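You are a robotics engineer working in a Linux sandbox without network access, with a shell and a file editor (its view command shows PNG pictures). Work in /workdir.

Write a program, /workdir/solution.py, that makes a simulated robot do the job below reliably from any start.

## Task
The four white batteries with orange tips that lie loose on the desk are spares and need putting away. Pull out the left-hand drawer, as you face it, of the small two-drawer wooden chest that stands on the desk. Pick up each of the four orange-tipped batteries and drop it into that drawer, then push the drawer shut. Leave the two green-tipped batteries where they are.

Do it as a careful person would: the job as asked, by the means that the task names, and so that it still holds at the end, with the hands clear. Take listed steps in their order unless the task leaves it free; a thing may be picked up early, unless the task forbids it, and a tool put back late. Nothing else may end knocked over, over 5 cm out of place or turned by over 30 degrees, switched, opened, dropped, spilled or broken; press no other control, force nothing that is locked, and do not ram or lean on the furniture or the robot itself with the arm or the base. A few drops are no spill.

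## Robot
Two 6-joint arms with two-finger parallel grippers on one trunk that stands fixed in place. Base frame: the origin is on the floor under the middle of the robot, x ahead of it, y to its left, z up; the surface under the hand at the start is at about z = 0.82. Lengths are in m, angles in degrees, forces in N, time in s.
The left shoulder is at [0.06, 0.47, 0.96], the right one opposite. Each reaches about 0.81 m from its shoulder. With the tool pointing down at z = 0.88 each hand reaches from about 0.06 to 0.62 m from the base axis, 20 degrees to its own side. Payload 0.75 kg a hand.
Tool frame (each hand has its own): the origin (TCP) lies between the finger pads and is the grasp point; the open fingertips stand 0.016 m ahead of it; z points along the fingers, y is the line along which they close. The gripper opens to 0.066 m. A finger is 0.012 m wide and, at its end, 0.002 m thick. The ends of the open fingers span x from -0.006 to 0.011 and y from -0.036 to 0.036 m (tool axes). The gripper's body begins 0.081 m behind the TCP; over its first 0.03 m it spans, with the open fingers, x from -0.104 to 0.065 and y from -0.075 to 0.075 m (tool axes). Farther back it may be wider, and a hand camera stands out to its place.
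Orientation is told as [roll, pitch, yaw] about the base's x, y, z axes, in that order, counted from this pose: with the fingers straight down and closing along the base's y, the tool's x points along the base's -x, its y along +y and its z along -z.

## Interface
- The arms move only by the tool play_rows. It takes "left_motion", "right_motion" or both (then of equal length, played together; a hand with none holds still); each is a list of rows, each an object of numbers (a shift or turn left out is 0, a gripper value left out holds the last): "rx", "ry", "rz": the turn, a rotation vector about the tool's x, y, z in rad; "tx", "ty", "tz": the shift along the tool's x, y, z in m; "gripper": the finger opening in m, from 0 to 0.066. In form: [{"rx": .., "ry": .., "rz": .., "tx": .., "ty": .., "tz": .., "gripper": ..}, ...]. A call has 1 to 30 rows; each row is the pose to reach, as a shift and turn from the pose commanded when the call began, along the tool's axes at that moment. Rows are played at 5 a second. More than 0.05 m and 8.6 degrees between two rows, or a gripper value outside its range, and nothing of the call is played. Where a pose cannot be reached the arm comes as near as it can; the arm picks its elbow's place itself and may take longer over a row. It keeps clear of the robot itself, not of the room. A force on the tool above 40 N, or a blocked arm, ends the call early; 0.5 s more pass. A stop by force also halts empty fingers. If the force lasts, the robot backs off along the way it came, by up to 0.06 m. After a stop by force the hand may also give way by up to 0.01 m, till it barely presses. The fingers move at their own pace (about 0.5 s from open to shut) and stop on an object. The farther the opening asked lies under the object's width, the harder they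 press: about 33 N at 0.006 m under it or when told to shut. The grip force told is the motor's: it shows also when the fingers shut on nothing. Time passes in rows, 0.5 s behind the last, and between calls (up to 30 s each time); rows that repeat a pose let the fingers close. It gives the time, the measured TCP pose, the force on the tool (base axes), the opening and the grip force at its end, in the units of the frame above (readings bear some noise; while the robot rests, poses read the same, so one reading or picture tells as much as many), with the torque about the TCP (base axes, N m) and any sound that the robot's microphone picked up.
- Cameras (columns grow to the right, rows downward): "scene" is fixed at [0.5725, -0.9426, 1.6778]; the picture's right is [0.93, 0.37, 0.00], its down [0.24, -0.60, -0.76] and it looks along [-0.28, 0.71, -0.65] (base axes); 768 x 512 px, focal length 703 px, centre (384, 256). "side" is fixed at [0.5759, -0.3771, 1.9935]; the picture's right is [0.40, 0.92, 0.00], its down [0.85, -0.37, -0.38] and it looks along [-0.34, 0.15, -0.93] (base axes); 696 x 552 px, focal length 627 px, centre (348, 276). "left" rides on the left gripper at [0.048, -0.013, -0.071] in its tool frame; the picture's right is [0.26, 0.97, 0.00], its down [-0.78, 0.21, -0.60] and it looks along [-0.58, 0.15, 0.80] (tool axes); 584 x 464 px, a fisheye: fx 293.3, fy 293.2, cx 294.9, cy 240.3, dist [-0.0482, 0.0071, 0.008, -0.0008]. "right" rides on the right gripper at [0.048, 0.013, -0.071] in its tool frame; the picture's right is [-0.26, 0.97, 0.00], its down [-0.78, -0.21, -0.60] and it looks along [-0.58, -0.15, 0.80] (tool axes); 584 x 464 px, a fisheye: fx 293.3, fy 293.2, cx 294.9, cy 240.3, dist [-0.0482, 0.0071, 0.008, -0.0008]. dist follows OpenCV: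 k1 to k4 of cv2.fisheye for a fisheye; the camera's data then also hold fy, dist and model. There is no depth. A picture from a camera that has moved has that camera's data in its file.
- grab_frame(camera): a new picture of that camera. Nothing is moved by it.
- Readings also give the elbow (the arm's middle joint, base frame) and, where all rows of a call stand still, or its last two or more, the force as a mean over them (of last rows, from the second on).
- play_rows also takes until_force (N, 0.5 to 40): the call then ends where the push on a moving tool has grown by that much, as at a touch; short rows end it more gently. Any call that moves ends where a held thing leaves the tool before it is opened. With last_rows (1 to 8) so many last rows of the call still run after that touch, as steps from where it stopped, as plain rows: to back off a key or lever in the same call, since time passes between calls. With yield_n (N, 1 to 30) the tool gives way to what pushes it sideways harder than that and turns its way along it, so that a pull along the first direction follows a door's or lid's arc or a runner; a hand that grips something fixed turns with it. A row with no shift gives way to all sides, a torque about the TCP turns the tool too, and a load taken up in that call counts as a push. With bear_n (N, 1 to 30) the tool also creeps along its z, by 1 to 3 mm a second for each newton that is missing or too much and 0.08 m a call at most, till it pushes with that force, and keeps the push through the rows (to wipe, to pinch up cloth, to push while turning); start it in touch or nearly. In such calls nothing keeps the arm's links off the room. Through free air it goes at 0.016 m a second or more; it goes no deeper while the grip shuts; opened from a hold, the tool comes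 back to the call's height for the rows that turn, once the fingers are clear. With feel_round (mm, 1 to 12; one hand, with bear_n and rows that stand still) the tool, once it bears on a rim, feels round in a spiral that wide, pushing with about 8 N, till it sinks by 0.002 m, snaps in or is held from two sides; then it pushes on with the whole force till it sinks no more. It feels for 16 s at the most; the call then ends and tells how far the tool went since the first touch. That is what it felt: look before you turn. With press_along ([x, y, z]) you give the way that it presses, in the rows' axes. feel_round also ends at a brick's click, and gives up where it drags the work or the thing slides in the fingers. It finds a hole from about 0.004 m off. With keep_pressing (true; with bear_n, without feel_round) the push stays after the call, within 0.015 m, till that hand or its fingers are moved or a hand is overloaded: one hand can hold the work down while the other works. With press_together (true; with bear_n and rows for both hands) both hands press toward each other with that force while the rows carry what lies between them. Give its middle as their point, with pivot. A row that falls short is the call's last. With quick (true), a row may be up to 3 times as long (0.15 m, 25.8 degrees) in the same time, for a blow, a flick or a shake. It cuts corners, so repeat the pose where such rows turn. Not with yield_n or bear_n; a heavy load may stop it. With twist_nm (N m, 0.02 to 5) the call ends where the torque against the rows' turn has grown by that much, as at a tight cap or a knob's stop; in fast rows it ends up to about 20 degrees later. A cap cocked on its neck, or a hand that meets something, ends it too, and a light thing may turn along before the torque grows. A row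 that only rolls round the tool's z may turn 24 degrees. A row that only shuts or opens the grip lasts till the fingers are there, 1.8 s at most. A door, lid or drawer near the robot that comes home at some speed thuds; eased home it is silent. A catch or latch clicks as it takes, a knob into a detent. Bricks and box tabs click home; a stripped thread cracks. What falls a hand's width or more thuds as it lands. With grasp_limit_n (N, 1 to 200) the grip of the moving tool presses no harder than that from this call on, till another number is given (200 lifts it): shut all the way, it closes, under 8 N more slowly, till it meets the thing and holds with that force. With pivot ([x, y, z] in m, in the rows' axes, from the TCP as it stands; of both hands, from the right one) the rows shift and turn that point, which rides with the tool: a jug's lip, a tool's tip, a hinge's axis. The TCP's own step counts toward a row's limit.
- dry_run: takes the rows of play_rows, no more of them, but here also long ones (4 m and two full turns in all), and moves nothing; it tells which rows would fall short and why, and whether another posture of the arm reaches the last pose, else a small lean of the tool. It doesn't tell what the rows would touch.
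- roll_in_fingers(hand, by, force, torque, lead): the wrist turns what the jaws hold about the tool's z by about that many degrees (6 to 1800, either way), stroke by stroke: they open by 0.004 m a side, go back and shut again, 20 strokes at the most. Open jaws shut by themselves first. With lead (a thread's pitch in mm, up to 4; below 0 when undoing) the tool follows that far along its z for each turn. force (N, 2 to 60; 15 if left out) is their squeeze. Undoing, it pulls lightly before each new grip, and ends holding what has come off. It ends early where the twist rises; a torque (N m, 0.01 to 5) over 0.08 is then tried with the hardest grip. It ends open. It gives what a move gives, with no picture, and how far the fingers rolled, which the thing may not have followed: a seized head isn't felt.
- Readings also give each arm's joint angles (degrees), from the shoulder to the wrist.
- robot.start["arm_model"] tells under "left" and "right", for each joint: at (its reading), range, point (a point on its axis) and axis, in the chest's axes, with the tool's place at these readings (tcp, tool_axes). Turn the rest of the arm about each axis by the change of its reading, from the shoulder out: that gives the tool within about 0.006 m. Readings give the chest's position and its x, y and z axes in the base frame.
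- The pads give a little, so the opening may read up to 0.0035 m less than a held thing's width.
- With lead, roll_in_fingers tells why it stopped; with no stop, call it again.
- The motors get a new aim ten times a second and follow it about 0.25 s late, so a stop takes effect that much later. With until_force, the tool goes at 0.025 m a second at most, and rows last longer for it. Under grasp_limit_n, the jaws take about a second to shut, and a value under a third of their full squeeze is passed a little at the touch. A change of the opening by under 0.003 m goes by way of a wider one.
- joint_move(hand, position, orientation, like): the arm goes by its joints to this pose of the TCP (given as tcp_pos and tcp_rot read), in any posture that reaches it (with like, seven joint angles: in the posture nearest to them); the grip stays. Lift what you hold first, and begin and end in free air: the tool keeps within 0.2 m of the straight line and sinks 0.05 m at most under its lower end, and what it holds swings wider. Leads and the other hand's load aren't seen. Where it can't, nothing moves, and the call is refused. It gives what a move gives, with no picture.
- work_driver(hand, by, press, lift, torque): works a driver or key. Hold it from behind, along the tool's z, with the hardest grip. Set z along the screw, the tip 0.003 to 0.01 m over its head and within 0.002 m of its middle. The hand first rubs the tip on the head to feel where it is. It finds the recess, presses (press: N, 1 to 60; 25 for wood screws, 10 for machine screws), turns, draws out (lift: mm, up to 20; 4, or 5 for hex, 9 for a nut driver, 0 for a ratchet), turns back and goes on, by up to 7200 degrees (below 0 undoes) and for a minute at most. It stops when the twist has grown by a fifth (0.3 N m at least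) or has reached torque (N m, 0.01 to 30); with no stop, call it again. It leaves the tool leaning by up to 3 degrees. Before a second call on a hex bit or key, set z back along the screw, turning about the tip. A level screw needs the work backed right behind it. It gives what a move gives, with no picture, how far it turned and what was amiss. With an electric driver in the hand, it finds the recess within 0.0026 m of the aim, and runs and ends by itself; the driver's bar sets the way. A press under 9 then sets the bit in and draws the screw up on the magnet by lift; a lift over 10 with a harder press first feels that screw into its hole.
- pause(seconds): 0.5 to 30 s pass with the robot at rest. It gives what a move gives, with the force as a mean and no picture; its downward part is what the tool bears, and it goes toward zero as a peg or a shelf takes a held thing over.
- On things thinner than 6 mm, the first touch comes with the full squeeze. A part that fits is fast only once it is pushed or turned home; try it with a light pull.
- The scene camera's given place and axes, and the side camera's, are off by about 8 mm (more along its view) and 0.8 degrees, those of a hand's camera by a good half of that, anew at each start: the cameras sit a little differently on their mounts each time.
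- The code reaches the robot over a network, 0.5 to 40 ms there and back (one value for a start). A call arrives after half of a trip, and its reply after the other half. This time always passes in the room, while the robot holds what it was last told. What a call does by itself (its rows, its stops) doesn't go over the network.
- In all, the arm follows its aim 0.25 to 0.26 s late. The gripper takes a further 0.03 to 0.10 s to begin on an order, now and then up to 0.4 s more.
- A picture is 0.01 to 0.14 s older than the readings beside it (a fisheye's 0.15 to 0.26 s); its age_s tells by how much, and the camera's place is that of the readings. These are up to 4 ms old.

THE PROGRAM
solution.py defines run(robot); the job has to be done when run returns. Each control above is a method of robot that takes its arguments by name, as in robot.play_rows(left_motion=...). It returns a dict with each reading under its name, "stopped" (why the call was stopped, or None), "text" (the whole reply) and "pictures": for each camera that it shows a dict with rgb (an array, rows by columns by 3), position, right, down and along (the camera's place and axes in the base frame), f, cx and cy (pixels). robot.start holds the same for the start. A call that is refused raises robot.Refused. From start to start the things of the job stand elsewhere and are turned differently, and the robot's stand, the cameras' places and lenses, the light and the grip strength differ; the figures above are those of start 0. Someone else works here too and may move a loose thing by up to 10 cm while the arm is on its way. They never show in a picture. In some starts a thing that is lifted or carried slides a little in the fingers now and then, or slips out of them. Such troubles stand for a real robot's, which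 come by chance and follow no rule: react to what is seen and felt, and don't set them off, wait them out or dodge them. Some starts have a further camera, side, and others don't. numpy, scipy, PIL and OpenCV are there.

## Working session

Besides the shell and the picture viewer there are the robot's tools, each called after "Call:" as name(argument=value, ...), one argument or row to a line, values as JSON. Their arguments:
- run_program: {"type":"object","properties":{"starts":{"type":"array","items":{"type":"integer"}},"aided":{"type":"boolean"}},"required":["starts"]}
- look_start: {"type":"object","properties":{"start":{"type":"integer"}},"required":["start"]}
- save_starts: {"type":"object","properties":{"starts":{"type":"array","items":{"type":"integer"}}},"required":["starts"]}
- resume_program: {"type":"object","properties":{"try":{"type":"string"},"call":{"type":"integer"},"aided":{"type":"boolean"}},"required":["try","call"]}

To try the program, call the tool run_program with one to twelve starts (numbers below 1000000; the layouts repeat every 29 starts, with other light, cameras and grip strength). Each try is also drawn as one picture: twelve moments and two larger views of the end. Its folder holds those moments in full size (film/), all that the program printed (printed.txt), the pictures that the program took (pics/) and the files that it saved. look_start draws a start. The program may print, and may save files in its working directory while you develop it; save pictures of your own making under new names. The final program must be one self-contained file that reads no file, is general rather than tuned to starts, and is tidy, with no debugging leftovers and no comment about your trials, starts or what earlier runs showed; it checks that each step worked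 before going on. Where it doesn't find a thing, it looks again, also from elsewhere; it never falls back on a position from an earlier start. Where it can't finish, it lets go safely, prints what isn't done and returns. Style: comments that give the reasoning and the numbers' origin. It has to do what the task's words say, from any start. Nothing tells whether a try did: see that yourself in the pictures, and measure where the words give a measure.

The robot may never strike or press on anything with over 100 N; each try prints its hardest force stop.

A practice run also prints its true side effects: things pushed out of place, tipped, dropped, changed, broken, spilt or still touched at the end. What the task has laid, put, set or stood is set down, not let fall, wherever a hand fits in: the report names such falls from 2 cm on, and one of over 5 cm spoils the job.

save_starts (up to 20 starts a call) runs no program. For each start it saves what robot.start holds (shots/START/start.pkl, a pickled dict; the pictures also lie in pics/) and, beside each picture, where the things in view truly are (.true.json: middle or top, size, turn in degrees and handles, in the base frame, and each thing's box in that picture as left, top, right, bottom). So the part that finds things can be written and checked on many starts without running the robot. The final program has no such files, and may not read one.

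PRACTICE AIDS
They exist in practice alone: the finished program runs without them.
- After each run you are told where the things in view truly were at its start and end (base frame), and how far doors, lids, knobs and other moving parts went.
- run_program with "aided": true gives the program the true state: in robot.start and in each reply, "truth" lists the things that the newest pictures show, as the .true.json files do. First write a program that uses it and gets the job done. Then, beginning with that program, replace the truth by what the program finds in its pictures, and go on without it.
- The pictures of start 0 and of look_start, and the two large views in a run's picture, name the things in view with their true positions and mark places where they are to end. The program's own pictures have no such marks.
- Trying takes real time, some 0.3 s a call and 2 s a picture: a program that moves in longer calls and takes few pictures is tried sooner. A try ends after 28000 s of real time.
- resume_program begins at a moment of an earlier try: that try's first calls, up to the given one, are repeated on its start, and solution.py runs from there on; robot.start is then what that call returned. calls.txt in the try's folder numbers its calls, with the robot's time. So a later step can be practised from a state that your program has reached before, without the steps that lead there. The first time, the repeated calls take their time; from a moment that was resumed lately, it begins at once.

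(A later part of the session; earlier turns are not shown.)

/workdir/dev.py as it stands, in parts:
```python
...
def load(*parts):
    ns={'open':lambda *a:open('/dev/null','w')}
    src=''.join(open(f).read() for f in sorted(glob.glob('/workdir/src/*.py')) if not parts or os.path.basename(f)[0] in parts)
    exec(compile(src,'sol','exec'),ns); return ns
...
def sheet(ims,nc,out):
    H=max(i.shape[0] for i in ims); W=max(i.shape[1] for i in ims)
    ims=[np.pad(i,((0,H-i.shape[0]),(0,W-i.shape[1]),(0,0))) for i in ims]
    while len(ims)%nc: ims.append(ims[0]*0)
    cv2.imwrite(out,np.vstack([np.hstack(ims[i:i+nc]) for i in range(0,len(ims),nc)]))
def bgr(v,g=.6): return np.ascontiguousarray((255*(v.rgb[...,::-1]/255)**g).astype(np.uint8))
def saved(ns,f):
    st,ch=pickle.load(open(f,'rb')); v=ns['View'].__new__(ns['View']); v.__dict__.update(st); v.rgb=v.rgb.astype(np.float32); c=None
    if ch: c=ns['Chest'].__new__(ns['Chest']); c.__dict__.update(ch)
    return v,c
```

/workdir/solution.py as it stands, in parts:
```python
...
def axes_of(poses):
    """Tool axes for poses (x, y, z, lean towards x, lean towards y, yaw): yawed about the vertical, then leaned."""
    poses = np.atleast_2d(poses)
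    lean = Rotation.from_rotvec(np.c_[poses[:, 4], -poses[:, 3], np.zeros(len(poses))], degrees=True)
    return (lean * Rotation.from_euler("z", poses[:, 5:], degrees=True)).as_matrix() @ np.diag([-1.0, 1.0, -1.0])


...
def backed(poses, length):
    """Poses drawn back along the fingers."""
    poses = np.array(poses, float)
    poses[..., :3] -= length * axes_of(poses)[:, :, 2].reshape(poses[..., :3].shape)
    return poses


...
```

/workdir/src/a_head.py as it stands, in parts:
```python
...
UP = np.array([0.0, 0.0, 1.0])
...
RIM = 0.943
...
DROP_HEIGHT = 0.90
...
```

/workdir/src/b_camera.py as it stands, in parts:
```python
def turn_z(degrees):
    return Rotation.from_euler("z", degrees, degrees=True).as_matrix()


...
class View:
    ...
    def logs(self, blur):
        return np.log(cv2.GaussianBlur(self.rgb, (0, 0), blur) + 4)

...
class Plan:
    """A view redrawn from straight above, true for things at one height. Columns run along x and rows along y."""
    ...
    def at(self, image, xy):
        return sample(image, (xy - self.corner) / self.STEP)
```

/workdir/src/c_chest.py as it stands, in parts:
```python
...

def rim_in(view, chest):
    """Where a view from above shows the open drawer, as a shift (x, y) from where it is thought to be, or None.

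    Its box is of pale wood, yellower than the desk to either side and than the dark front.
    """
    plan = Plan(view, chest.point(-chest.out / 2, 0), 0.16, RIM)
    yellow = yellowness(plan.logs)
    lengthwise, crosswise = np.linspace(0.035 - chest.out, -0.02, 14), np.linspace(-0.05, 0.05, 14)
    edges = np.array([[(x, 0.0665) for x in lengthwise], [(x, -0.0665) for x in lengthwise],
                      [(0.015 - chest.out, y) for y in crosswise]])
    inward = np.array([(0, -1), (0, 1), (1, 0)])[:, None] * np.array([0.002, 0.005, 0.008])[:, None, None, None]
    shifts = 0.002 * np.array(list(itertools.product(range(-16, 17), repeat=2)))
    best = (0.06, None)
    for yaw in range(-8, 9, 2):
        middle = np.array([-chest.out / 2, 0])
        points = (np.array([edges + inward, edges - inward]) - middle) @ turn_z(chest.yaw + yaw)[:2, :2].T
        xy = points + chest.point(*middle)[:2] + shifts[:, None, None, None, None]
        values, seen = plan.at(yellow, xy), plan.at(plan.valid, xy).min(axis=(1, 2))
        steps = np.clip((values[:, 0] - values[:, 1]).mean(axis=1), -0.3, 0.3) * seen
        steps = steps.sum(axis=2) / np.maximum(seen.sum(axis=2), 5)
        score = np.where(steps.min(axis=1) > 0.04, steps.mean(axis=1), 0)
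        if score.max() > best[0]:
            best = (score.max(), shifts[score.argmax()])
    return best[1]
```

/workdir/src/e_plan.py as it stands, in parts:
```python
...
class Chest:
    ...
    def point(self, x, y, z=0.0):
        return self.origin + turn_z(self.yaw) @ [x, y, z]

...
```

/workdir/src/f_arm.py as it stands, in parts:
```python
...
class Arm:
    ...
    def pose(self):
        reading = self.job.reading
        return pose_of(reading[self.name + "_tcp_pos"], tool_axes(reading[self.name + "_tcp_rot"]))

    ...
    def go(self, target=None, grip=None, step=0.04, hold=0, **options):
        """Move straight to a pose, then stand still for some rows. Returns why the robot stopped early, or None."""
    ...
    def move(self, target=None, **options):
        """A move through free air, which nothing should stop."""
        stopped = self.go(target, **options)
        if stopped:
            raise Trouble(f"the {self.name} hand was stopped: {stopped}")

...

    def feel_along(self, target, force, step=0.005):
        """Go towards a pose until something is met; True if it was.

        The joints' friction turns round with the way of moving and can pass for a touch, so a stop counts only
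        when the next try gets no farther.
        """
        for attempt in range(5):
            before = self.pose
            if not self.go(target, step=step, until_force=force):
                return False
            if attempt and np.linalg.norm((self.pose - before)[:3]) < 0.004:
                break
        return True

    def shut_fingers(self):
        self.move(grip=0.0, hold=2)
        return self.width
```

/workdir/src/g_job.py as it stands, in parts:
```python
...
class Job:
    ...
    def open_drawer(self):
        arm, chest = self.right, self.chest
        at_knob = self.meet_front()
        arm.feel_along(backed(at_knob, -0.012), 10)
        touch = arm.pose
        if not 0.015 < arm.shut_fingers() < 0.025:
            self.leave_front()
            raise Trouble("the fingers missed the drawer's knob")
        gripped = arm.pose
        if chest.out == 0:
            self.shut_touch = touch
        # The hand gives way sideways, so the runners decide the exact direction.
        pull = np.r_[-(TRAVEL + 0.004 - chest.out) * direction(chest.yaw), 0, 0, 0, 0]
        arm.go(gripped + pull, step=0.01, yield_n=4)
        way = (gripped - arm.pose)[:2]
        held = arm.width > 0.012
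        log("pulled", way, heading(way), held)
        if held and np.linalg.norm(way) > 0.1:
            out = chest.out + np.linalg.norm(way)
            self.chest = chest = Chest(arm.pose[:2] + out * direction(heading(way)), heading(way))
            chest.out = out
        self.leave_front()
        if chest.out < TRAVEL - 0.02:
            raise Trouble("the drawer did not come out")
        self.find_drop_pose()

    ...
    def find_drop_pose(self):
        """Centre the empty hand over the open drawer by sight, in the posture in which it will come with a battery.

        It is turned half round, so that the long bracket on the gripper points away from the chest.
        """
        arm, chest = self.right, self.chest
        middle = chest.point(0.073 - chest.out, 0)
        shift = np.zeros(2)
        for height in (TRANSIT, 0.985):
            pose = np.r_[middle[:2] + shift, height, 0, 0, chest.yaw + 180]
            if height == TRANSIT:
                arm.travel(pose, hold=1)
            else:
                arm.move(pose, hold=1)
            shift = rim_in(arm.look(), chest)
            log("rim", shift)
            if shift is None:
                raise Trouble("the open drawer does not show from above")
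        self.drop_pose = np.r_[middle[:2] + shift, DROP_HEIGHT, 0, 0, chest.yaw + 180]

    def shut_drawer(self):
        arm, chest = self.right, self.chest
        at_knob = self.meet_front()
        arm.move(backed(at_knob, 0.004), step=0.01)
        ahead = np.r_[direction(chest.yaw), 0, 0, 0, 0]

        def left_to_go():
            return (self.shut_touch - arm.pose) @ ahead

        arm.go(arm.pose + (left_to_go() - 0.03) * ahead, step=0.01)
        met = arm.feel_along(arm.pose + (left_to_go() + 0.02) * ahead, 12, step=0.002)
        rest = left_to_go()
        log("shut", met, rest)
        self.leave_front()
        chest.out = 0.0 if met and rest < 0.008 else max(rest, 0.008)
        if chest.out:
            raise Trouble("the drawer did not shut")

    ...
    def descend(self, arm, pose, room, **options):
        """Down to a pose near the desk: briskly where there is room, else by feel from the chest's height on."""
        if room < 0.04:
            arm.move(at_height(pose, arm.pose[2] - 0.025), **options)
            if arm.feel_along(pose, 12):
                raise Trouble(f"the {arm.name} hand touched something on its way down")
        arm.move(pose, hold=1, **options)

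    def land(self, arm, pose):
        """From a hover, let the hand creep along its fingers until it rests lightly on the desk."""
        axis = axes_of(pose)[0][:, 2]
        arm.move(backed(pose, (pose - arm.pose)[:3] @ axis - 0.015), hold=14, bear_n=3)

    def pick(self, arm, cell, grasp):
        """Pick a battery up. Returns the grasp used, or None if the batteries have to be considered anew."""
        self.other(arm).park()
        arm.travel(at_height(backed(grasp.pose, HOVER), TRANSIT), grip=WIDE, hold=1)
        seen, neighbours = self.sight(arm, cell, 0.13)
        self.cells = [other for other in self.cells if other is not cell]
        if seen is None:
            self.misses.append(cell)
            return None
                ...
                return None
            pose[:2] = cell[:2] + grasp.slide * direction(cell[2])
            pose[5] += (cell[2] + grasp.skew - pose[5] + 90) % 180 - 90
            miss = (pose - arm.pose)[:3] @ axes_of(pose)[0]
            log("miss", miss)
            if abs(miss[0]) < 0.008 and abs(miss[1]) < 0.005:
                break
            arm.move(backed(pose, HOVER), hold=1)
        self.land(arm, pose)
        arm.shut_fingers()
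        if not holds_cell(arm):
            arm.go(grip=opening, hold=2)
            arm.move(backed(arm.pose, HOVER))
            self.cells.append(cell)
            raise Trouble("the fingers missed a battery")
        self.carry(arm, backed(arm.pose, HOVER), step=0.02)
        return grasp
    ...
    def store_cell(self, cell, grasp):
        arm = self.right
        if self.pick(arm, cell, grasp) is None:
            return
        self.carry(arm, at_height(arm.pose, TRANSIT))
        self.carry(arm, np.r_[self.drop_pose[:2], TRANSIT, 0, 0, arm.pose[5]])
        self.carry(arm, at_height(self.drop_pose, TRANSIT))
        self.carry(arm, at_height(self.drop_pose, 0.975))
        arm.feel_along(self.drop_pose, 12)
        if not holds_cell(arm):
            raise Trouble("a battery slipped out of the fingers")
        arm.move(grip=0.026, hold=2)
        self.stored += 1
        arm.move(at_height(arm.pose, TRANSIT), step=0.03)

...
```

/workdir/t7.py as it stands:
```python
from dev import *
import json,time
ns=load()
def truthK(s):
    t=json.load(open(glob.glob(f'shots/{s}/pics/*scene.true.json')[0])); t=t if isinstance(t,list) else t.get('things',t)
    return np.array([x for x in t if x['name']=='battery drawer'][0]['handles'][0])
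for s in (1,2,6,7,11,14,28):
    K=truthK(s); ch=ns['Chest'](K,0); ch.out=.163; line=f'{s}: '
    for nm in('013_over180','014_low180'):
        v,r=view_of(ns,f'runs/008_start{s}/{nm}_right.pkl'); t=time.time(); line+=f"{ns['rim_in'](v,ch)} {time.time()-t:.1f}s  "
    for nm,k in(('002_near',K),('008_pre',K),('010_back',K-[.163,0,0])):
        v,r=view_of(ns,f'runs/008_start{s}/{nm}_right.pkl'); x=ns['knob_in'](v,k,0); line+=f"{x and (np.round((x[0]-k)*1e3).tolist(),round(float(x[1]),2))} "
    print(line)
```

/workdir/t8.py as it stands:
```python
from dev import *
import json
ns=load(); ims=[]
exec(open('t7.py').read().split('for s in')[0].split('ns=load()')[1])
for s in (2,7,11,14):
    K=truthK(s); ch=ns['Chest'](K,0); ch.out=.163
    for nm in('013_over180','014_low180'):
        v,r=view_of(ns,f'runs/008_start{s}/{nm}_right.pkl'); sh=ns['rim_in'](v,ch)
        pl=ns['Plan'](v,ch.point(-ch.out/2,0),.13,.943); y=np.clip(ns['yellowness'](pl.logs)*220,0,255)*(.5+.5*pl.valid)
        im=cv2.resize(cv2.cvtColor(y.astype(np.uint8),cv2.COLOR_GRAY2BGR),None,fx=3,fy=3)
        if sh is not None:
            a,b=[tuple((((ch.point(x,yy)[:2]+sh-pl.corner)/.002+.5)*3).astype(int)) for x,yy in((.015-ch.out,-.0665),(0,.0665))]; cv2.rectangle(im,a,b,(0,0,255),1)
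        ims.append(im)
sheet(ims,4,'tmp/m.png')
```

View /workdir/tmp/m.png

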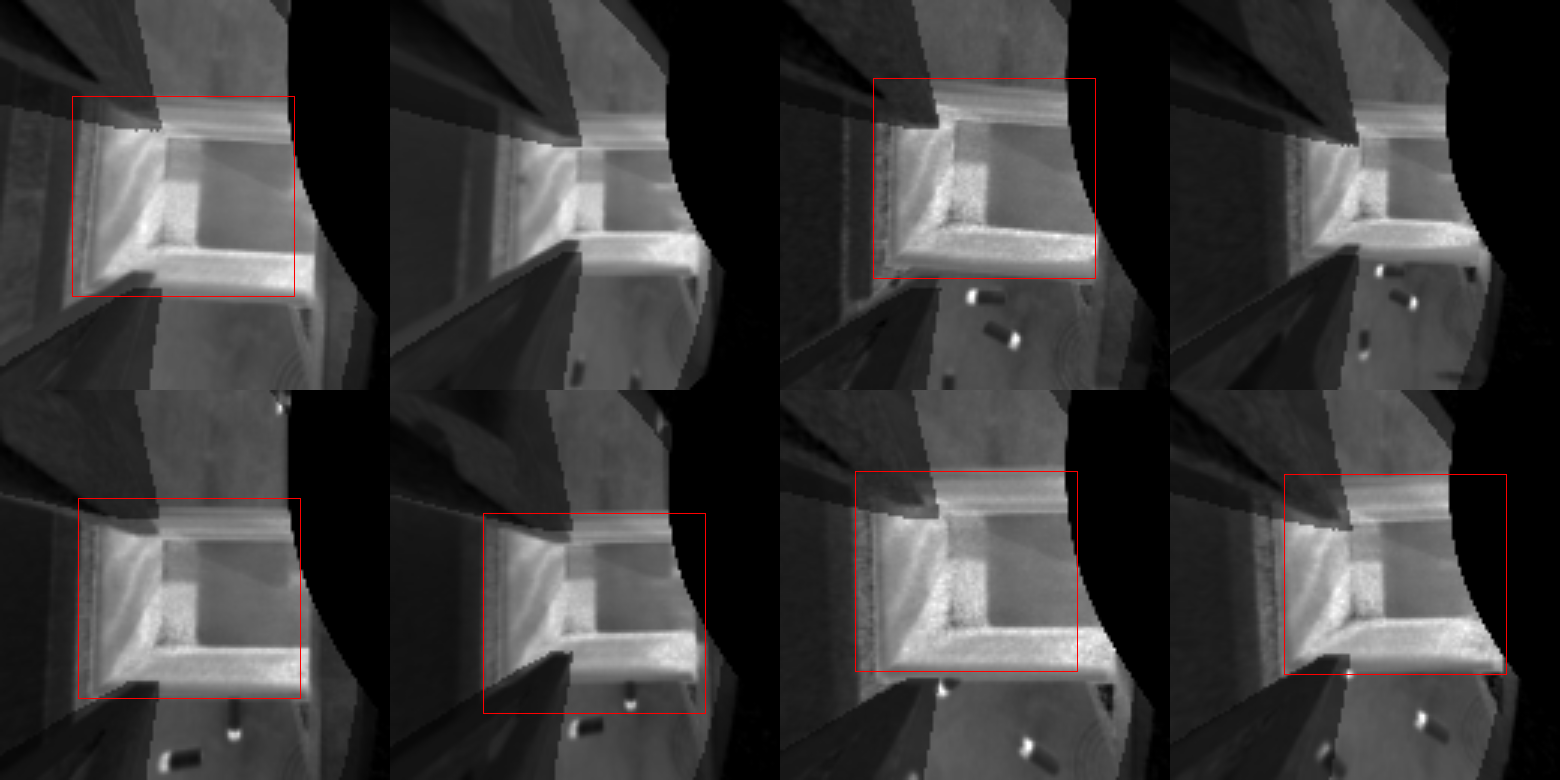

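```bash
cd /workdir && python - <<'E'
s=open('src/c_chest.py').read()
s=s[:s.index('def rim_in')]+'''def rim_in(view, chest):
    """Where a view from above shows the open drawer, as a shift (x, y, z) from where it is thought to be, or None.

    Its box is of pale wood: yellower than the desk to either side, and yellower and lighter than its dark front.
    """
    lengthwise, crosswise = np.linspace(0.035 - chest.out, -0.02, 14), np.linspace(-0.05, 0.05, 14)
    middle = np.array([-chest.out / 2, 0])
    edges = np.array([[(x, 0.0665) for x in lengthwise], [(x, -0.0665) for x in lengthwise],
                      [(0.015 - chest.out, y) for y in crosswise]]) - middle
    inward = np.array([(0, -1), (0, 1), (1, 0)])[:, None] * np.array([0.002, 0.005])[:, None, None, None]
    shifts = 0.002 * np.array(list(itertools.product(range(-18, 19), repeat=2)))
    best = (0.06, None)
    for rise in np.arange(-0.028, 0.021, 0.004):
        plan = Plan(view, chest.point(*middle), 0.16, RIM + rise)
        wood = plan.logs[..., 0] - 0.75 * plan.logs[..., 2]
        for yaw in range(-9, 10, 3):
            points = np.array([edges + inward, edges - inward]) @ turn_z(chest.yaw + yaw)[:2, :2].T
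            xy = points + chest.point(*middle)[:2] + shifts[:, None, None, None, None]
            values, seen = plan.at(wood, xy), plan.at(plan.valid, xy).min(axis=(1, 2))
            steps = np.clip((values[:, 0] - values[:, 1]).mean(axis=1), -0.6, 0.6) * seen
            steps = steps.sum(axis=2) / np.maximum(seen.sum(axis=2), 4)
            score = np.where(steps.min(axis=1) > 0.04, steps.mean(axis=1), 0)
            if score.max() > best[0]:
                best = (score.max(), np.r_[shifts[score.argmax()], rise])
    return best[1]
'''
open('src/c_chest.py','w').write(s)
s=open('t8.py').read()
s=s.replace(".13,.943)",".13,.943+(0 if sh is None else sh[2]))").replace("[:2]+sh-","[:2]+sh[:2]-").replace("ns['yellowness'](pl.logs)*220","(pl.logs[...,0]-.75*pl.logs[...,2]-1)*220").replace("        ims.append(im)","        print(s,nm,sh); ims.append(im[40:350])").replace("(2,7,11,14)","(1,2,7,11,14,28)")
open('t8.py','w').write(s)
s=open('src/g_job.py').read()
s=s.replace("shift = np.zeros(2)","shift = np.zeros(3)").replace("pose = np.r_[middle[:2] + shift, height, 0, 0, chest.yaw + 180]","pose = np.r_[middle + shift + height * UP, 0, 0, chest.yaw + 180]").replace("np.r_[middle[:2] + shift, DROP_HEIGHT, 0, 0,","np.r_[middle + shift + DROP_HEIGHT * UP, 0, 0,")
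open('src/g_job.py','w').write(s)
E
time python t8.py
```

```text
1 013_over180 [0.002 0.002 0.   ]
1 014_low180 [ 0.     0.002 -0.004]
2 013_over180 [-0.002  0.     0.   ]
2 014_low180 [-0.004 -0.002 -0.024]
7 013_over180 [ 0.004 -0.012 -0.008]
7 014_low180 [ 0.004 -0.01  -0.024]
11 013_over180 [-0.006  0.012 -0.008]
11 014_low180 [-0.008  0.01  -0.02 ]
14 013_over180 [ 0.006 -0.008  0.008]
14 014_low180 [ 0.008 -0.008  0.   ]
28 013_over180 [ 0.006 -0.014  0.004]
28 014_low180 [ 0.002 -0.012 -0.008]
real	0m9.927s
user	0m10.820s
sys	0m0.759s
```

View /workdir/tmp/m.png

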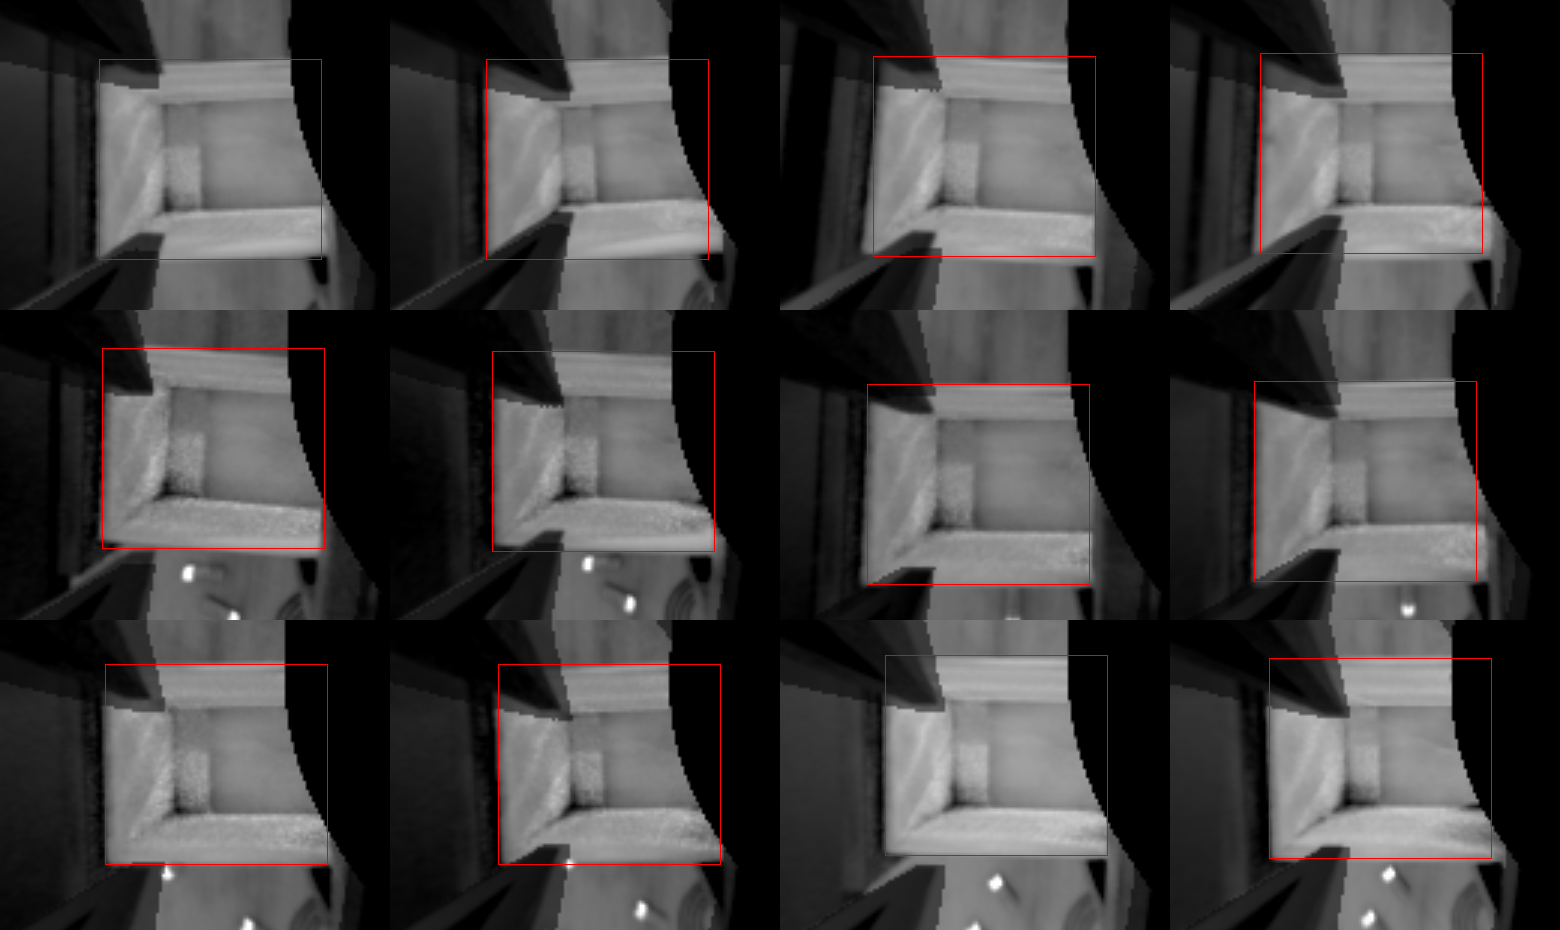

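```bash
cd /workdir && python - <<'E'
s=open('src/g_job.py').read()
s=s.replace("""        self.drop_pose = np.r_[middle""","""            shift[2] = np.clip(shift[2], -0.012, 0.012)
        self.drop_pose = np.r_[middle""")
open('src/g_job.py','w').write(s)
E
cat src/*.py > solution.py
```

```text
(no output)
```

Call:
run_program(
  starts=[1],
)

```text
start 1: the program crashed; ended at 23 s after 17 calls; force stops 0; side effects: none; picture: runs/009_start1/film.png
truly, at the start (base frame, m): battery drawer middle [0.588, -0.123, 0.887], slid to 0.0 (shut 0.0, open 0.165); orange-tipped rechargeable cell middle [0.294, 0.165, 0.827], turned -46.0 degrees; orange-tipped rechargeable cell middle [0.384, 0.311, 0.827], turned 11.0 degrees; orange-tipped rechargeable cell middle [0.269, 0.031, 0.827], turned -146.0 degrees; orange-tipped rechargeable cell middle [0.303, 0.315, 0.827], turned 146.0 degrees; instant print middle [0.525, -0.378, 0.981], turned -86.0 degrees; headphone plug middle [0.5, 0.232, 0.826], turned -90.0 degrees; headphone cord middle [0.546, 0.127, 0.823]; microphone head middle [0.686, -0.586, 1.114], turned to 0.0 degrees (shut 0.0, open 45.0); green-tipped rechargeable cell middle [0.513, 0.318, 0.827], turned -102.0 degrees; green-tipped rechargeable cell middle [0.504, 0.358, 0.827], turned -82.0 degrees; ribbed chrome microphone middle [0.686, -0.586, 1.019], turned -78.0 degrees; test tone button middle [0.645, -0.624, 0.921], slid to -0.0 (shut 0.0, open 0.002); speaker mute button middle [0.645, -0.646, 0.921], slid to -0.0 (shut 0.0, open 0.002); instant print middle [0.615, -0.38, 0.981], turned -92.0 degrees; guitar pick middle [0.579, 0.284, 0.821], turned -60.0 degrees
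truly, at the end (base frame, m): battery drawer middle [0.588, -0.123, 0.887], slid to 0.0 (shut 0.0, open 0.165); orange-tipped rechargeable cell middle [0.294, 0.165, 0.827], turned -46.0 degrees; orange-tipped rechargeable cell middle [0.384, 0.311, 0.827], turned 11.0 degrees; orange-tipped rechargeable cell middle [0.269, 0.031, 0.827], turned -146.0 degrees; orange-tipped rechargeable cell middle [0.303, 0.315, 0.827], turned 146.0 degrees; microfibre cloth middle [0.592, -0.142, 0.984], its own corners [[0.484, -0.04, 0.984], [0.489, -0.245, 0.984], [0.695, -0.24, 0.985], [0.69, -0.036, 0.985]], 100% lying open; adapter drawer middle [0.588, -0.308, 0.887], slid to 0.0 (shut 0.0, open 0.165); instant print middle [0.525, -0.378, 0.981], turned -86.0 degrees; instant print middle [0.618, -0.322, 0.981], turned -88.0 degrees; headphone cord middle [0.546, 0.127, 0.823]; instant print middle [0.615, -0.38, 0.981], turned -92.0 degrees; instant print middle [0.705, -0.264, 0.981], turned -93.0 degrees; orange cassette middle [0.495, 0.46, 0.825], turned -85.0 degrees; instant print middle [0.708, -0.321, 0.981], turned -89.0 degrees; headphone plug middle [0.5, 0.232, 0.826], turned -90.0 degrees; green-tipped rechargeable cell middle [0.504, 0.358, 0.827], turned -82.0 degrees
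truly, parts that move: battery drawer slides from 0 (shut) to 165 (open) mm: 0 at the start, 0 to 0 on the way, 0 at the end; microphone head turns from 0 (shut) to 45 (open) degrees: 0 at the start, 0 to 0 on the way, 0 at the end; test tone button slides from 0 (shut) to 2 (open) mm: -0 at the start, -0 to -0 on the way, -0 at the end; speaker mute button slides from 0 (shut) to 2 (open) mm: -0 at the start, -0 to -0 on the way, -0 at the end; metronome start key slides from 0 (shut) to 2 (open) mm: -0 at the start, -0 to -0 on the way, -0 at the end; adapter drawer slides from 0 (shut) to 165 (open) mm: 0 at the start, 0 to 0 on the way, 0 at the end
Traceback (most recent call last):
  File "solution.py", line 1012, in run
    Job(robot).run()
    ~~~~~~~~~~~~~~^^
  File "solution.py", line 967, in run
    self.open_drawer()
    ~~~~~~~~~~~~~~~~^^
  File "solution.py", line 684, in open_drawer
    raise Trouble("the fingers missed the drawer's knob")
<run_path>.Trouble: the fingers missed the drawer's knob
```

```bash
cd /workdir; cut -c1-230 runs/009_start1/log.txt; wc -l solution.py; ls runs/009_start1 runs/009_start1/pics | head -40
```

```text
left mount [0.0015, -0.0033, 0.0006]
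right mount [-0.0018, -0.0051, -0.0006]
#1 t=2.4 l [0.28, 0.471, 1.12, -0.699, -0.601, 0.104] err [0.0, 1.0, -1.0] F [9.9, 0.2, 8.2] w 0.0659   
#2 t=5.2 r [0.278, -0.254, 1.026, 51.908, -0.591, 0.367] err [-2.0, -4.0, -4.0] F [-1.5, -10.2, -2.4] w 0.0659   
right mount [-0.0015, -0.0054, -0.0006]
#3 picture
chest (array([ 0.44 , -0.114,  0.894]), np.float64(-0.41653456700539865), np.float64(1.0))
#4 t=7.4 r [0.28, -0.466, 1.118, 0.699, 0.401, 0.102] err [0.0, 4.0, -2.0] F [-7.9, 0.8, -10.4] w 0.0659   
#5 picture
survey [[0.292, 0.327, 56.0], [0.284, 0.175, 224.0], [0.373, 0.323, 282.0], [0.259, 0.04, 124.0]]
#6 t=12.1 r [0.363, -0.118, 1.027, 49.3, -1.272, -0.188] err [0.0, -5.0, -3.0] F [-5.0, -14.2, -1.1] w 0.0659   
#7 t=13.2 r [0.365, -0.108, 0.968, 50.51, -0.04, -1.034] err [2.0, 5.0, 7.0] F [1.0, 2.9, 5.6] w 0.0659   
right mount [-0.0018, -0.0054, -0.0006]
#8 picture
knob (array([ 0.44031507, -0.11751202,  0.88789271]), np.float64(1.0))
#9 t=14.6 r [0.404, -0.116, 0.917, 49.999, -0.315, -0.193] err [-2.0, 1.0, -0.0] F [-0.4, 0.5, 4.5] w 0.0659   
#10 picture
knob (array([ 0.44231237, -0.12189694,  0.88964782]), np.float64(1.0))
#11 t=15.7 r [0.409, -0.121, 0.915, 49.898, -0.462, -0.447] err [1.0, 1.0, -3.0] F [1.8, 5.9, 3.6] w 0.0659   
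#12 picture
knob (array([ 0.44235583, -0.12259113,  0.89035914]), np.float64(1.0))
#13 t=17.2 r [0.416, -0.125, 0.904, 49.408, -0.927, 0.21] err [-36.0, -2.0, 21.0] F [0.7, -0.5, -3.1] w 0.0659 {'until_force': 10} stopped in row 5 (right hand): the force on the tool changed by as much as was asked; the commanded
#14 t=18.5 r [0.419, -0.124, 0.906, 49.6, -0.623, -0.123] err [-33.0, -2.0, 23.0] F [1.8, -0.1, -0.4] w 0.0659 {'until_force': 10} stopped in row 4 (right hand): the force on the tool changed by as much as was asked; the commanded
#15 t=20.0 r [0.419, -0.124, 0.906, 49.898, -0.496, -0.653] err [0.0, 0.0, 0.0] F [2.4, 2.4, 1.5] w 0.0   
#16 t=21.6 r [0.419, -0.124, 0.905, 49.699, -0.455, -0.185] err [-0.0, -0.0, -1.0] F [2.1, 1.4, 0.9] w 0.0659   
#17 t=22.5 r [0.385, -0.122, 0.926, 49.608, -0.926, 0.207] err [1.0, 2.0, -8.0] F [7.8, 13.3, -4.4] w 0.0659   
1012 solution.py
runs/009_start1:
calls.txt
film
film.png
log.txt
pics
printed.txt
solution.py
v003.pkl
v005.pkl
v008.pkl
v010.pkl
v012.pkl

runs/009_start1/pics:
000_left.json
000_left.png
000_right.json
000_right.png
000_scene.json
000_scene.png
000_side.json
000_side.png
004_right.json
004_right.png
006_side.json
006_side.png
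010_right.json
010_right.png
012_right.json
012_right.png
014_right.json
014_right.png
```

```bash
cd /workdir && python - <<'E'
s=open('src/f_arm.py').read()
a=s.index('    def feel_along'); b=s.index('    def shut_fingers')
s=s[:a]+'''    def land(self, pose):
        """From a hover, let the hand creep along its fingers until it rests lightly on what lies at the pose.

        Creeping goes by the force beyond the joints' friction, which a plain stop on force takes for a touch.
        """
        ahead = (pose - self.pose)[:3] @ axes_of(pose)[0][:, 2]
        self.move(backed(pose, max(ahead - 0.01, 0)), hold=18, bear_n=3)

'''+s[b:]
open('src/f_arm.py','w').write(s)
s=open('src/g_job.py').read()
a=s.index('    def land(self'); b=s.index('    def pick(')
s=s[:a]+s[b:]
s=s.replace("self.land(arm, ","arm.land(").replace("arm.feel_along(backed(at_knob, -0.012), 10)","arm.land(at_knob)")
s=s.replace("if arm.feel_along(pose, 12):","if arm.go(pose, until_force=22):").replace("arm.feel_along(self.drop_pose, 12)","arm.go(self.drop_pose, until_force=20)")
s=s.replace("""        met = arm.feel_along(arm.pose + (left_to_go() + 0.02) * ahead, 12, step=0.002)
""","""        for force in (15, 25, 30):
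            met = arm.go(arm.pose + (left_to_go() + 0.02) * ahead, step=0.002, until_force=force)
            if left_to_go() < 0.008:
                break
""")
open('src/g_job.py','w').write(s)
E
cat src/*.py > solution.py; wc -l src/*
```

```text
   48 src/a_head.py
  112 src/b_camera.py
  137 src/c_chest.py
   80 src/d_cells.py
  114 src/e_plan.py
  121 src/f_arm.py
  392 src/g_job.py
 1004 total
```

Call:
run_program(
  starts=[1],
)

```text
start 1: the program ran to its end; ended at 566 s after 342 calls; force stops 0; side effects: none; picture: runs/010_start1/film.png
truly, at the start (base frame, m): battery drawer middle [0.588, -0.123, 0.887], slid to 0.0 (shut 0.0, open 0.165); orange-tipped rechargeable cell middle [0.294, 0.165, 0.827], turned -46.0 degrees; orange-tipped rechargeable cell middle [0.384, 0.311, 0.827], turned 11.0 degrees; orange-tipped rechargeable cell middle [0.269, 0.031, 0.827], turned -146.0 degrees; orange-tipped rechargeable cell middle [0.303, 0.315, 0.827], turned 146.0 degrees; instant print middle [0.525, -0.378, 0.981], turned -86.0 degrees; headphone plug middle [0.5, 0.232, 0.826], turned -90.0 degrees; headphone cord middle [0.546, 0.127, 0.823]; microphone head middle [0.686, -0.586, 1.114], turned to 0.0 degrees (shut 0.0, open 45.0); green-tipped rechargeable cell middle [0.513, 0.318, 0.827], turned -102.0 degrees; green-tipped rechargeable cell middle [0.504, 0.358, 0.827], turned -82.0 degrees; ribbed chrome microphone middle [0.686, -0.586, 1.019], turned -78.0 degrees; test tone button middle [0.645, -0.624, 0.921], slid to -0.0 (shut 0.0, open 0.002); speaker mute button middle [0.645, -0.646, 0.921], slid to -0.0 (shut 0.0, open 0.002); instant print middle [0.615, -0.38, 0.981], turned -92.0 degrees; guitar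 pick middle [0.579, 0.284, 0.821], turned -60.0 degrees
truly, at the end (base frame, m): battery drawer middle [0.588, -0.123, 0.887], slid to -0.0 (shut 0.0, open 0.165); orange-tipped rechargeable cell middle [0.294, 0.165, 0.827], turned -46.0 degrees; orange-tipped rechargeable cell middle [0.543, -0.092, 0.863], turned 92.0 degrees; orange-tipped rechargeable cell middle [0.545, -0.121, 0.863], turned -90.0 degrees; orange-tipped rechargeable cell middle [0.343, 0.285, 0.827], turned -36.0 degrees; instant print middle [0.525, -0.378, 0.981], turned -86.0 degrees; orange cassette middle [0.495, 0.46, 0.825], turned -85.0 degrees; instant print middle [0.615, -0.38, 0.981], turned -92.0 degrees; green-tipped rechargeable cell middle [0.504, 0.358, 0.827], turned -82.0 degrees; yellow lead plug middle [0.518, 0.58, 0.826], turned -90.0 degrees; instant print middle [0.618, -0.322, 0.981], turned -88.0 degrees; green-tipped rechargeable cell middle [0.513, 0.318, 0.827], turned -102.0 degrees; red lead plug middle [0.508, 0.66, 0.826], turned -90.0 degrees; adapter drawer middle [0.588, -0.308, 0.887], slid to 0.0 (shut 0.0, open 0.165); microphone head middle [0.686, -0.586, 1.114], turned to 0.0 degrees (shut 0.0, open 45.0); metronome start key middle [0.61, 0.421, 0.847], slid to -0.0 (shut 0.0, open 0.002)
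truly, parts that move: battery drawer slides from 0 (shut) to 165 (open) mm: 0 at the start, 0 to 158.8 on the way, -0 at the end; microphone head turns from 0 (shut) to 45 (open) degrees: 0 at the start, 0 to 0 on the way, 0 at the end; test tone button slides from 0 (shut) to 2 (open) mm: -0 at the start, -0 to -0 on the way, -0 at the end; speaker mute button slides from 0 (shut) to 2 (open) mm: -0 at the start, -0 to -0 on the way, -0 at the end; metronome start key slides from 0 (shut) to 2 (open) mm: -0 at the start, -0 to -0 on the way, -0 at the end; adapter drawer slides from 0 (shut) to 165 (open) mm: 0 at the start, 0 to 0 on the way, 0 at the end; tempo knob turns from 0 (shut) to 270 (open) degrees: 68 at the start, 68 to 68 on the way, 68 at the end
Trying again: the fingers missed a battery
Trying again: the fingers missed a battery
Trying again: the fingers missed a battery
Trying again: the fingers missed a battery
Trying again: the fingers missed a battery
Trying again: the fingers missed a battery
Trying again: the fingers missed a battery
Trying again: the fingers missed a battery
Trying again: the fingers missed a battery
Trying again: the fingers missed a battery
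Trying again: the fingers missed a battery
Trying again: the fingers missed a battery
Trying again: the fingers missed a battery
Trying again: the fingers missed a battery
Trying again: the fingers missed a battery
Trying again: the fingers missed a battery
Trying again: the fingers missed a battery
Trying again: the fingers missed a battery
Trying again: the fingers missed a battery
Trying again: the fingers missed a battery
stored 2 t 566.0 calls 342
```

```bash
cd /workdir; sed -e 's/np.float64//g' -e 's/array//g' runs/010_start1/log.txt | sed -n '20,125p' | grep -v "picture\|mount" | cut -c1-170
```

```text
knob (([ 0.44262494, -0.12267256,  0.8903498 ]), (1.0))
#13 t=16.8 r [0.408, -0.123, 0.912, 49.61, -0.953, 0.261] err [-0.0, -1.0, -7.0] F [3.7, 6.6, -3.4] w 0.0659   
knob (([ 0.44299266, -0.12275323,  0.89007833]), (1.0))
#15 t=17.9 r [0.408, -0.123, 0.915, 49.7, -0.623, -0.124] err [-0.0, -1.0, -4.0] F [6.0, 15.1, -4.2] w 0.0659   
knob (([ 0.44260601, -0.12278101,  0.89075587]), (1.0))
#17 t=22.4 r [0.438, -0.126, 0.905, 50.612, 0.161, -0.885] err [20.0, -3.0, -7.0] F [-8.5, -12.2, 2.0] w 0.0659 {'bear_n': 3}  
#18 t=23.9 r [0.438, -0.122, 0.905, 50.525, 0.61, -0.957] err [-0.0, 3.0, 0.0] F [-4.0, -7.3, 2.0] w 0.0218   
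#19 t=27.9 r [0.278, -0.123, 0.903, 51.493, -0.954, -1.459] err [9.0, -2.0, -2.0] F [5.5, 5.8, 1.1] w 0.0218 {'yield_n': 4}  
pulled [0.1595, 0.0008] 0.2874 True
#20 t=29.4 r [0.273, -0.121, 0.901, 51.103, -0.421, -1.118] err [-5.0, 2.0, -2.0] F [2.1, 7.4, -2.2] w 0.0659   
#21 t=30.4 r [0.238, -0.123, 0.923, 50.995, -0.763, -0.695] err [-0.0, -2.0, -6.0] F [1.4, 3.6, -7.9] w 0.0659   
#22 t=31.6 r [0.238, -0.123, 1.028, 50.995, -0.865, -0.486] err [-0.0, -1.0, -2.0] F [0.9, -0.3, -8.3] w 0.0659   
#23 t=37.5 r [0.364, -0.124, 1.041, -0.208, 1.499, -179.703] err [-2.0, -1.0, 11.0] F [-13.2, -15.0, -8.5] w 0.0659   
rim [-0.024, 0.01, 0.0]
#25 t=39.5 r [0.345, -0.11, 0.988, -0.203, 0.599, -179.701] err [2.0, 3.0, 3.0] F [3.2, 4.0, 6.4] w 0.0659   
rim [0.01, 0.006, -0.004]
next [0.2835, 0.1753, 224.0] right 0.0544 39.56
#27 t=42.2 r [0.344, -0.112, 1.018, -0.597, -0.404, -179.598] err [-1.0, -2.0, -12.0] F [-6.0, -9.4, -7.6] w 0.0659   
#28 t=46.7 r [0.271, 0.157, 1.036, 19.721, 30.958, 44.389] err [1.0, 1.0, 6.0] F [3.3, 14.4, 8.0] w 0.0659   
sight [0.284, 0.175, 224.0] [[0.301, 0.347, 52.0], [0.379, 0.333, 270.0]]
next [0.2591, 0.0395, 124.0] right 0.0439 39.1933
#30 t=50.6 r [0.248, 0.05, 1.014, 18.861, -2.016, 123.664] err [0.0, 1.0, -16.0] F [2.0, 6.8, -3.1] w 0.0659   
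sight [0.259, 0.04, 124.0] [[0.294, 0.182, 226.0], [0.262, 0.044, 120.0]]
grasp (([ 2.5700e-01,  5.3000e-02,  8.3600e-01,  1.1196e+01, -7.3920e+00,
        1.2000e+02]), ((0.01), (0.0), (0.04876939683869041), (40.88939683869041)))
#32 t=52.0 r [0.246, 0.058, 1.026, 15.114, 2.879, 120.762] err [-2.0, -0.0, -4.0] F [-1.2, -0.4, -7.1] w 0.0659   
#33 t=53.5 r [0.251, 0.066, 0.903, 11.656, -4.688, 119.578] err [3.0, 8.0, 23.0] F [-8.6, -31.0, -4.6] w 0.0499   
sight [0.262, 0.044, 120.0] [[0.261, 0.039, 120.0]]
miss [0.0048, 0.0115, 0.0687]
#35 t=54.6 r [0.246, 0.051, 0.864, 10.64, -8.524, 120.157] err [-1.0, -2.0, -15.0] F [8.0, 28.1, 0.8] w 0.0499   
sight [0.261, 0.039, 120.0] [[0.262, 0.036, 120.0]]
miss [0.0043, -0.0029, 0.0304]
#37 t=59.0 r [0.255, 0.046, 0.838, 11.431, -6.429, 120.364] err [3.0, -1.0, -18.0] F [0.3, 12.5, 8.1] w 0.0507 {'bear_n': 3}  
#38 t=60.3 r [0.26, 0.046, 0.838, 11.738, -5.987, 119.804] err [5.0, 0.0, 0.0] F [-2.7, -7.4, 2.1] w 0.0129   
#39 t=61.5 r [0.251, 0.047, 0.862, 11.355, -7.921, 119.858] err [0.0, -4.0, -19.0] F [-0.9, -7.9, -6.4] w 0.0129   
#40 t=63.0 r [0.251, 0.047, 1.026, 14.306, 0.875, 119.813] err [-1.0, -0.0, -4.0] F [0.2, -1.4, -7.5] w 0.0121   
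#41 t=64.8 r [0.379, -0.116, 1.035, 0.011, 1.389, 119.793] err [2.0, 0.0, 5.0] F [7.6, 9.0, 0.3] w 0.0121   
#42 t=67.2 r [0.376, -0.117, 1.034, -0.198, 0.701, 179.799] err [-0.0, -0.0, 4.0] F [8.9, 9.0, 1.4] w 0.0121   
#43 t=68.1 r [0.376, -0.117, 0.979, 0.398, 0.205, -179.299] err [-0.0, -1.0, 4.0] F [10.1, 9.9, 3.0] w 0.0121   
#44 t=72.0 r [0.376, -0.116, 0.905, 0.887, 0.913, -179.193] err [-0.0, 1.0, 9.0] F [2.8, 2.6, 5.7] w 0.0121 {'until_force': 20}  
#45 t=73.3 r [0.376, -0.116, 0.902, 0.695, 0.606, -179.496] err [-1.0, -0.0, -3.0] F [3.7, 2.6, 4.6] w 0.0261   
#46 t=74.9 r [0.376, -0.116, 1.01, -0.693, -1.005, -179.594] err [0.0, 0.0, -20.0] F [-2.5, -1.0, -8.8] w 0.0261   
next [0.2916, 0.3266, 56.0] left 0.144 50.0
#47 t=80.8 r [0.282, -0.473, 1.122, 0.47, 2.107, 0.809] err [2.0, -3.0, 2.0] F [4.5, 0.7, -2.3] w 0.0659   
#48 t=83.6 l [0.244, 0.098, 1.054, 0.227, 0.871, -14.6] err [2.0, 2.0, -6.0] F [-6.6, 14.9, -8.7] w 0.0659   
spot 84.2025 [0.2473, 0.0768, 71.0839] 0.069125004
#50 t=88.2 l [0.292, 0.323, 1.027, -0.665, 0.091, 55.598] err [1.0, -4.0, -3.0] F [10.3, -7.3, 4.4] w 0.0659   
sight [0.292, 0.327, 56.0] [[0.475, 0.48, 132.0], [0.292, 0.308, 58.0], [0.372, 0.31, 288.0]]
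grasp (([ 0.292,  0.308,  0.836,  0.   ,  0.   , 58.   ]), ((0.0), (0.0), (0.14400000000000016), (50.0)))
#52 t=90.1 l [0.294, 0.308, 0.889, 1.019, -0.634, 58.1] err [2.0, -0.0, 8.0] F [2.2, -0.7, 7.4] w 0.0499   
sight [0.292, 0.308, 58.0] [[0.297, 0.317, 60.0]]
miss [-0.0091, 0.0023, 0.0534]
#54 t=91.2 l [0.296, 0.316, 0.881, 0.173, -0.1, 59.9] err [-1.0, -1.0, 0.0] F [0.8, -1.3, 5.7] w 0.0499   
sight [0.297, 0.317, 60.0] [[0.299, 0.317, 60.0]]
miss [-0.0027, -0.0013, 0.0453]
#56 t=95.6 l [0.299, 0.317, 0.851, -0.174, 0.099, 60.3] err [0.0, 0.0, -20.0] F [2.2, -2.5, 6.9] w 0.0499 {'bear_n': 3}  
#57 t=97.1 l [0.299, 0.319, 0.85, -0.261, 0.149, 60.3] err [0.0, 2.0, -1.0] F [1.1, 0.3, 4.2] w 0.0   
#58 t=98.5 l [0.299, 0.318, 0.85, -0.174, 0.099, 60.3] err [-0.0, -0.0, -0.0] F [2.4, -2.7, 6.0] w 0.0499   
#59 t=99.4 l [0.296, 0.322, 0.886, -1.303, 0.743, 60.3] err [-3.0, 3.0, -9.0] F [-0.5, -0.8, -9.5] w 0.0499   
TROUBLE the fingers missed a battery
next [0.3728, 0.3234, 282.0] left 0.144 50.0
#60 t=101.2 l [0.295, 0.32, 1.026, -1.34, 0.88, 60.301] err [-1.0, -1.0, -4.0] F [1.1, -0.8, -8.2] w 0.0499   
#61 t=104.1 l [0.243, 0.098, 1.072, 0.701, -0.488, -14.302] err [1.0, 1.0, 12.0] F [-6.6, 14.6, -9.3] w 0.0659   
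spot 84.5901 [0.2473, 0.0768, 71.0839] 0.0699003
#63 t=108.6 l [0.376, 0.32, 1.025, -0.669, 0.269, -78.198] err [3.0, -4.0, -5.0] F [10.8, -5.7, 5.7] w 0.0659   
sight [0.373, 0.323, 282.0] [[0.491, 0.44, 252.0], [0.292, 0.298, 58.0], [0.377, 0.299, 288.0]]
grasp (([  0.377,   0.299,   0.836,   0.   ,   0.   , 288.   ]), ((0.0), (0.0), (0.14399999999999993), (50.0)))
#65 t=110.4 l [0.381, 0.3, 0.888, 1.159, -0.683, -72.492] err [4.0, 1.0, 6.0] F [1.9, -0.2, 6.5] w 0.0499   
sight [0.377, 0.299, 288.0] [[0.38, 0.308, 288.0]]
miss [0.008, 0.0016, 0.0515]
#67 t=111.5 l [0.38, 0.304, 0.882, 0.252, -0.128, -71.8] err [-0.0, -3.0, 0.0] F [1.2, -1.2, 3.1] w 0.0499   
sight [0.38, 0.308, 288.0] [[0.296, 0.305, 60.0], [0.38, 0.308, 288.0]]
miss [0.0033, 0.0016, 0.0455]
#69 t=115.9 l [0.379, 0.309, 0.85, -0.253, 0.127, -71.7] err [-1.0, 1.0, -21.0] F [2.3, -1.9, 5.5] w 0.0499 {'bear_n': 3}  
#70 t=117.5 l [0.38, 0.309, 0.85, -0.063, 0.19, -71.7] err [1.0, 0.0, 1.0] F [1.8, -0.4, 9.9] w 0.0   
#71 t=119.0 l [0.38, 0.31, 0.849, -0.315, 0.318, -71.799] err [-1.0, 0.0, -2.0] F [0.0, 0.7, 4.5] w 0.0503   
#72 t=120.0 l [0.376, 0.312, 0.878, -2.147, 1.396, -71.672] err [-4.0, 3.0, -15.0] F [-1.3, 0.2, -8.8] w 0.0503   
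TROUBLE the fingers missed a battery
next [0.2987, 0.3171, 60.0] left 0.144 50.0
#73 t=121.7 l [0.374, 0.313, 1.031, -1.992, 1.234, -71.576] err [-1.0, 1.0, 1.0] F [0.5, 1.3, -7.6] w 0.0503   
#74 t=124.0 l [0.24, 0.099, 1.07, 1.394, -0.589, -15.303] err [-2.0, 2.0, 10.0] F [-6.1, 13.9, -8.9] w 0.0659   
spot 84.64 [0.2473, 0.0768, 71.0839] 0.07105069
#76 t=128.9 l [0.298, 0.315, 1.026, -0.865, 0.502, 59.9] err [-1.0, -2.0, -4.0] F [10.0, -8.6, 4.5] w 0.0659   
sight [0.299, 0.317, 60.0] [[0.289, 0.309, 60.0], [0.361, 0.305, 290.0]]
grasp (([ 0.289,  0.309,  0.836,  0.   ,  0.   , 60.   ]), ((0.0), (0.0), (0.14399999999999993), (50.0)))
```

```bash
cd /workdir && cat > t8.py <<'E'
from dev import *
import sys
ns=load(); ims=[]
for f in sys.argv[1:]:
    v,ch=saved(ns,f); sh=ns['rim_in'](v,ch)
    pl=ns['Plan'](v,ch.point(-ch.out/2,0),.13,.943+(0 if sh is None else sh[2])); y=np.clip((pl.logs[...,0]-.75*pl.logs[...,2]-1)*220,0,255)*(.5+.5*pl.valid)
    im=cv2.resize(cv2.cvtColor(y.astype(np.uint8),cv2.COLOR_GRAY2BGR),None,fx=3,fy=3)
    if sh is not None:
        a,b=[tuple((((ch.point(x,yy)[:2]+sh[:2]-pl.corner)/.002+.5)*3).astype(int)) for x,yy in((.015-ch.out,-.0665),(0,.0665))]; cv2.rectangle(im,a,b,(0,0,255),1)
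    print(f,sh); ims+=[cv2.resize(bgr(v),None,fx=.8,fy=.8),im]
ims+=[cv2.resize(bgr(saved(ns,f'runs/010_start1/v{k:03d}.pkl')[0]),None,fx=.8,fy=.8) for k in(29,49,51,55)]
sheet(ims,4,'tmp/m.png')
E
python t8.py runs/010_start1/v024.pkl runs/010_start1/v026.pkl; grep -n "" runs/010_start1/calls.txt | sed -n '56,58p' | cut -c1-600
```

```text
runs/010_start1/v024.pkl [-0.024  0.01   0.   ]
runs/010_start1/v026.pkl [ 0.01   0.006 -0.004]
56:56 95.6 s play_rows
57:57 97.1 s play_rows
58:58 98.5 s play_rows
```

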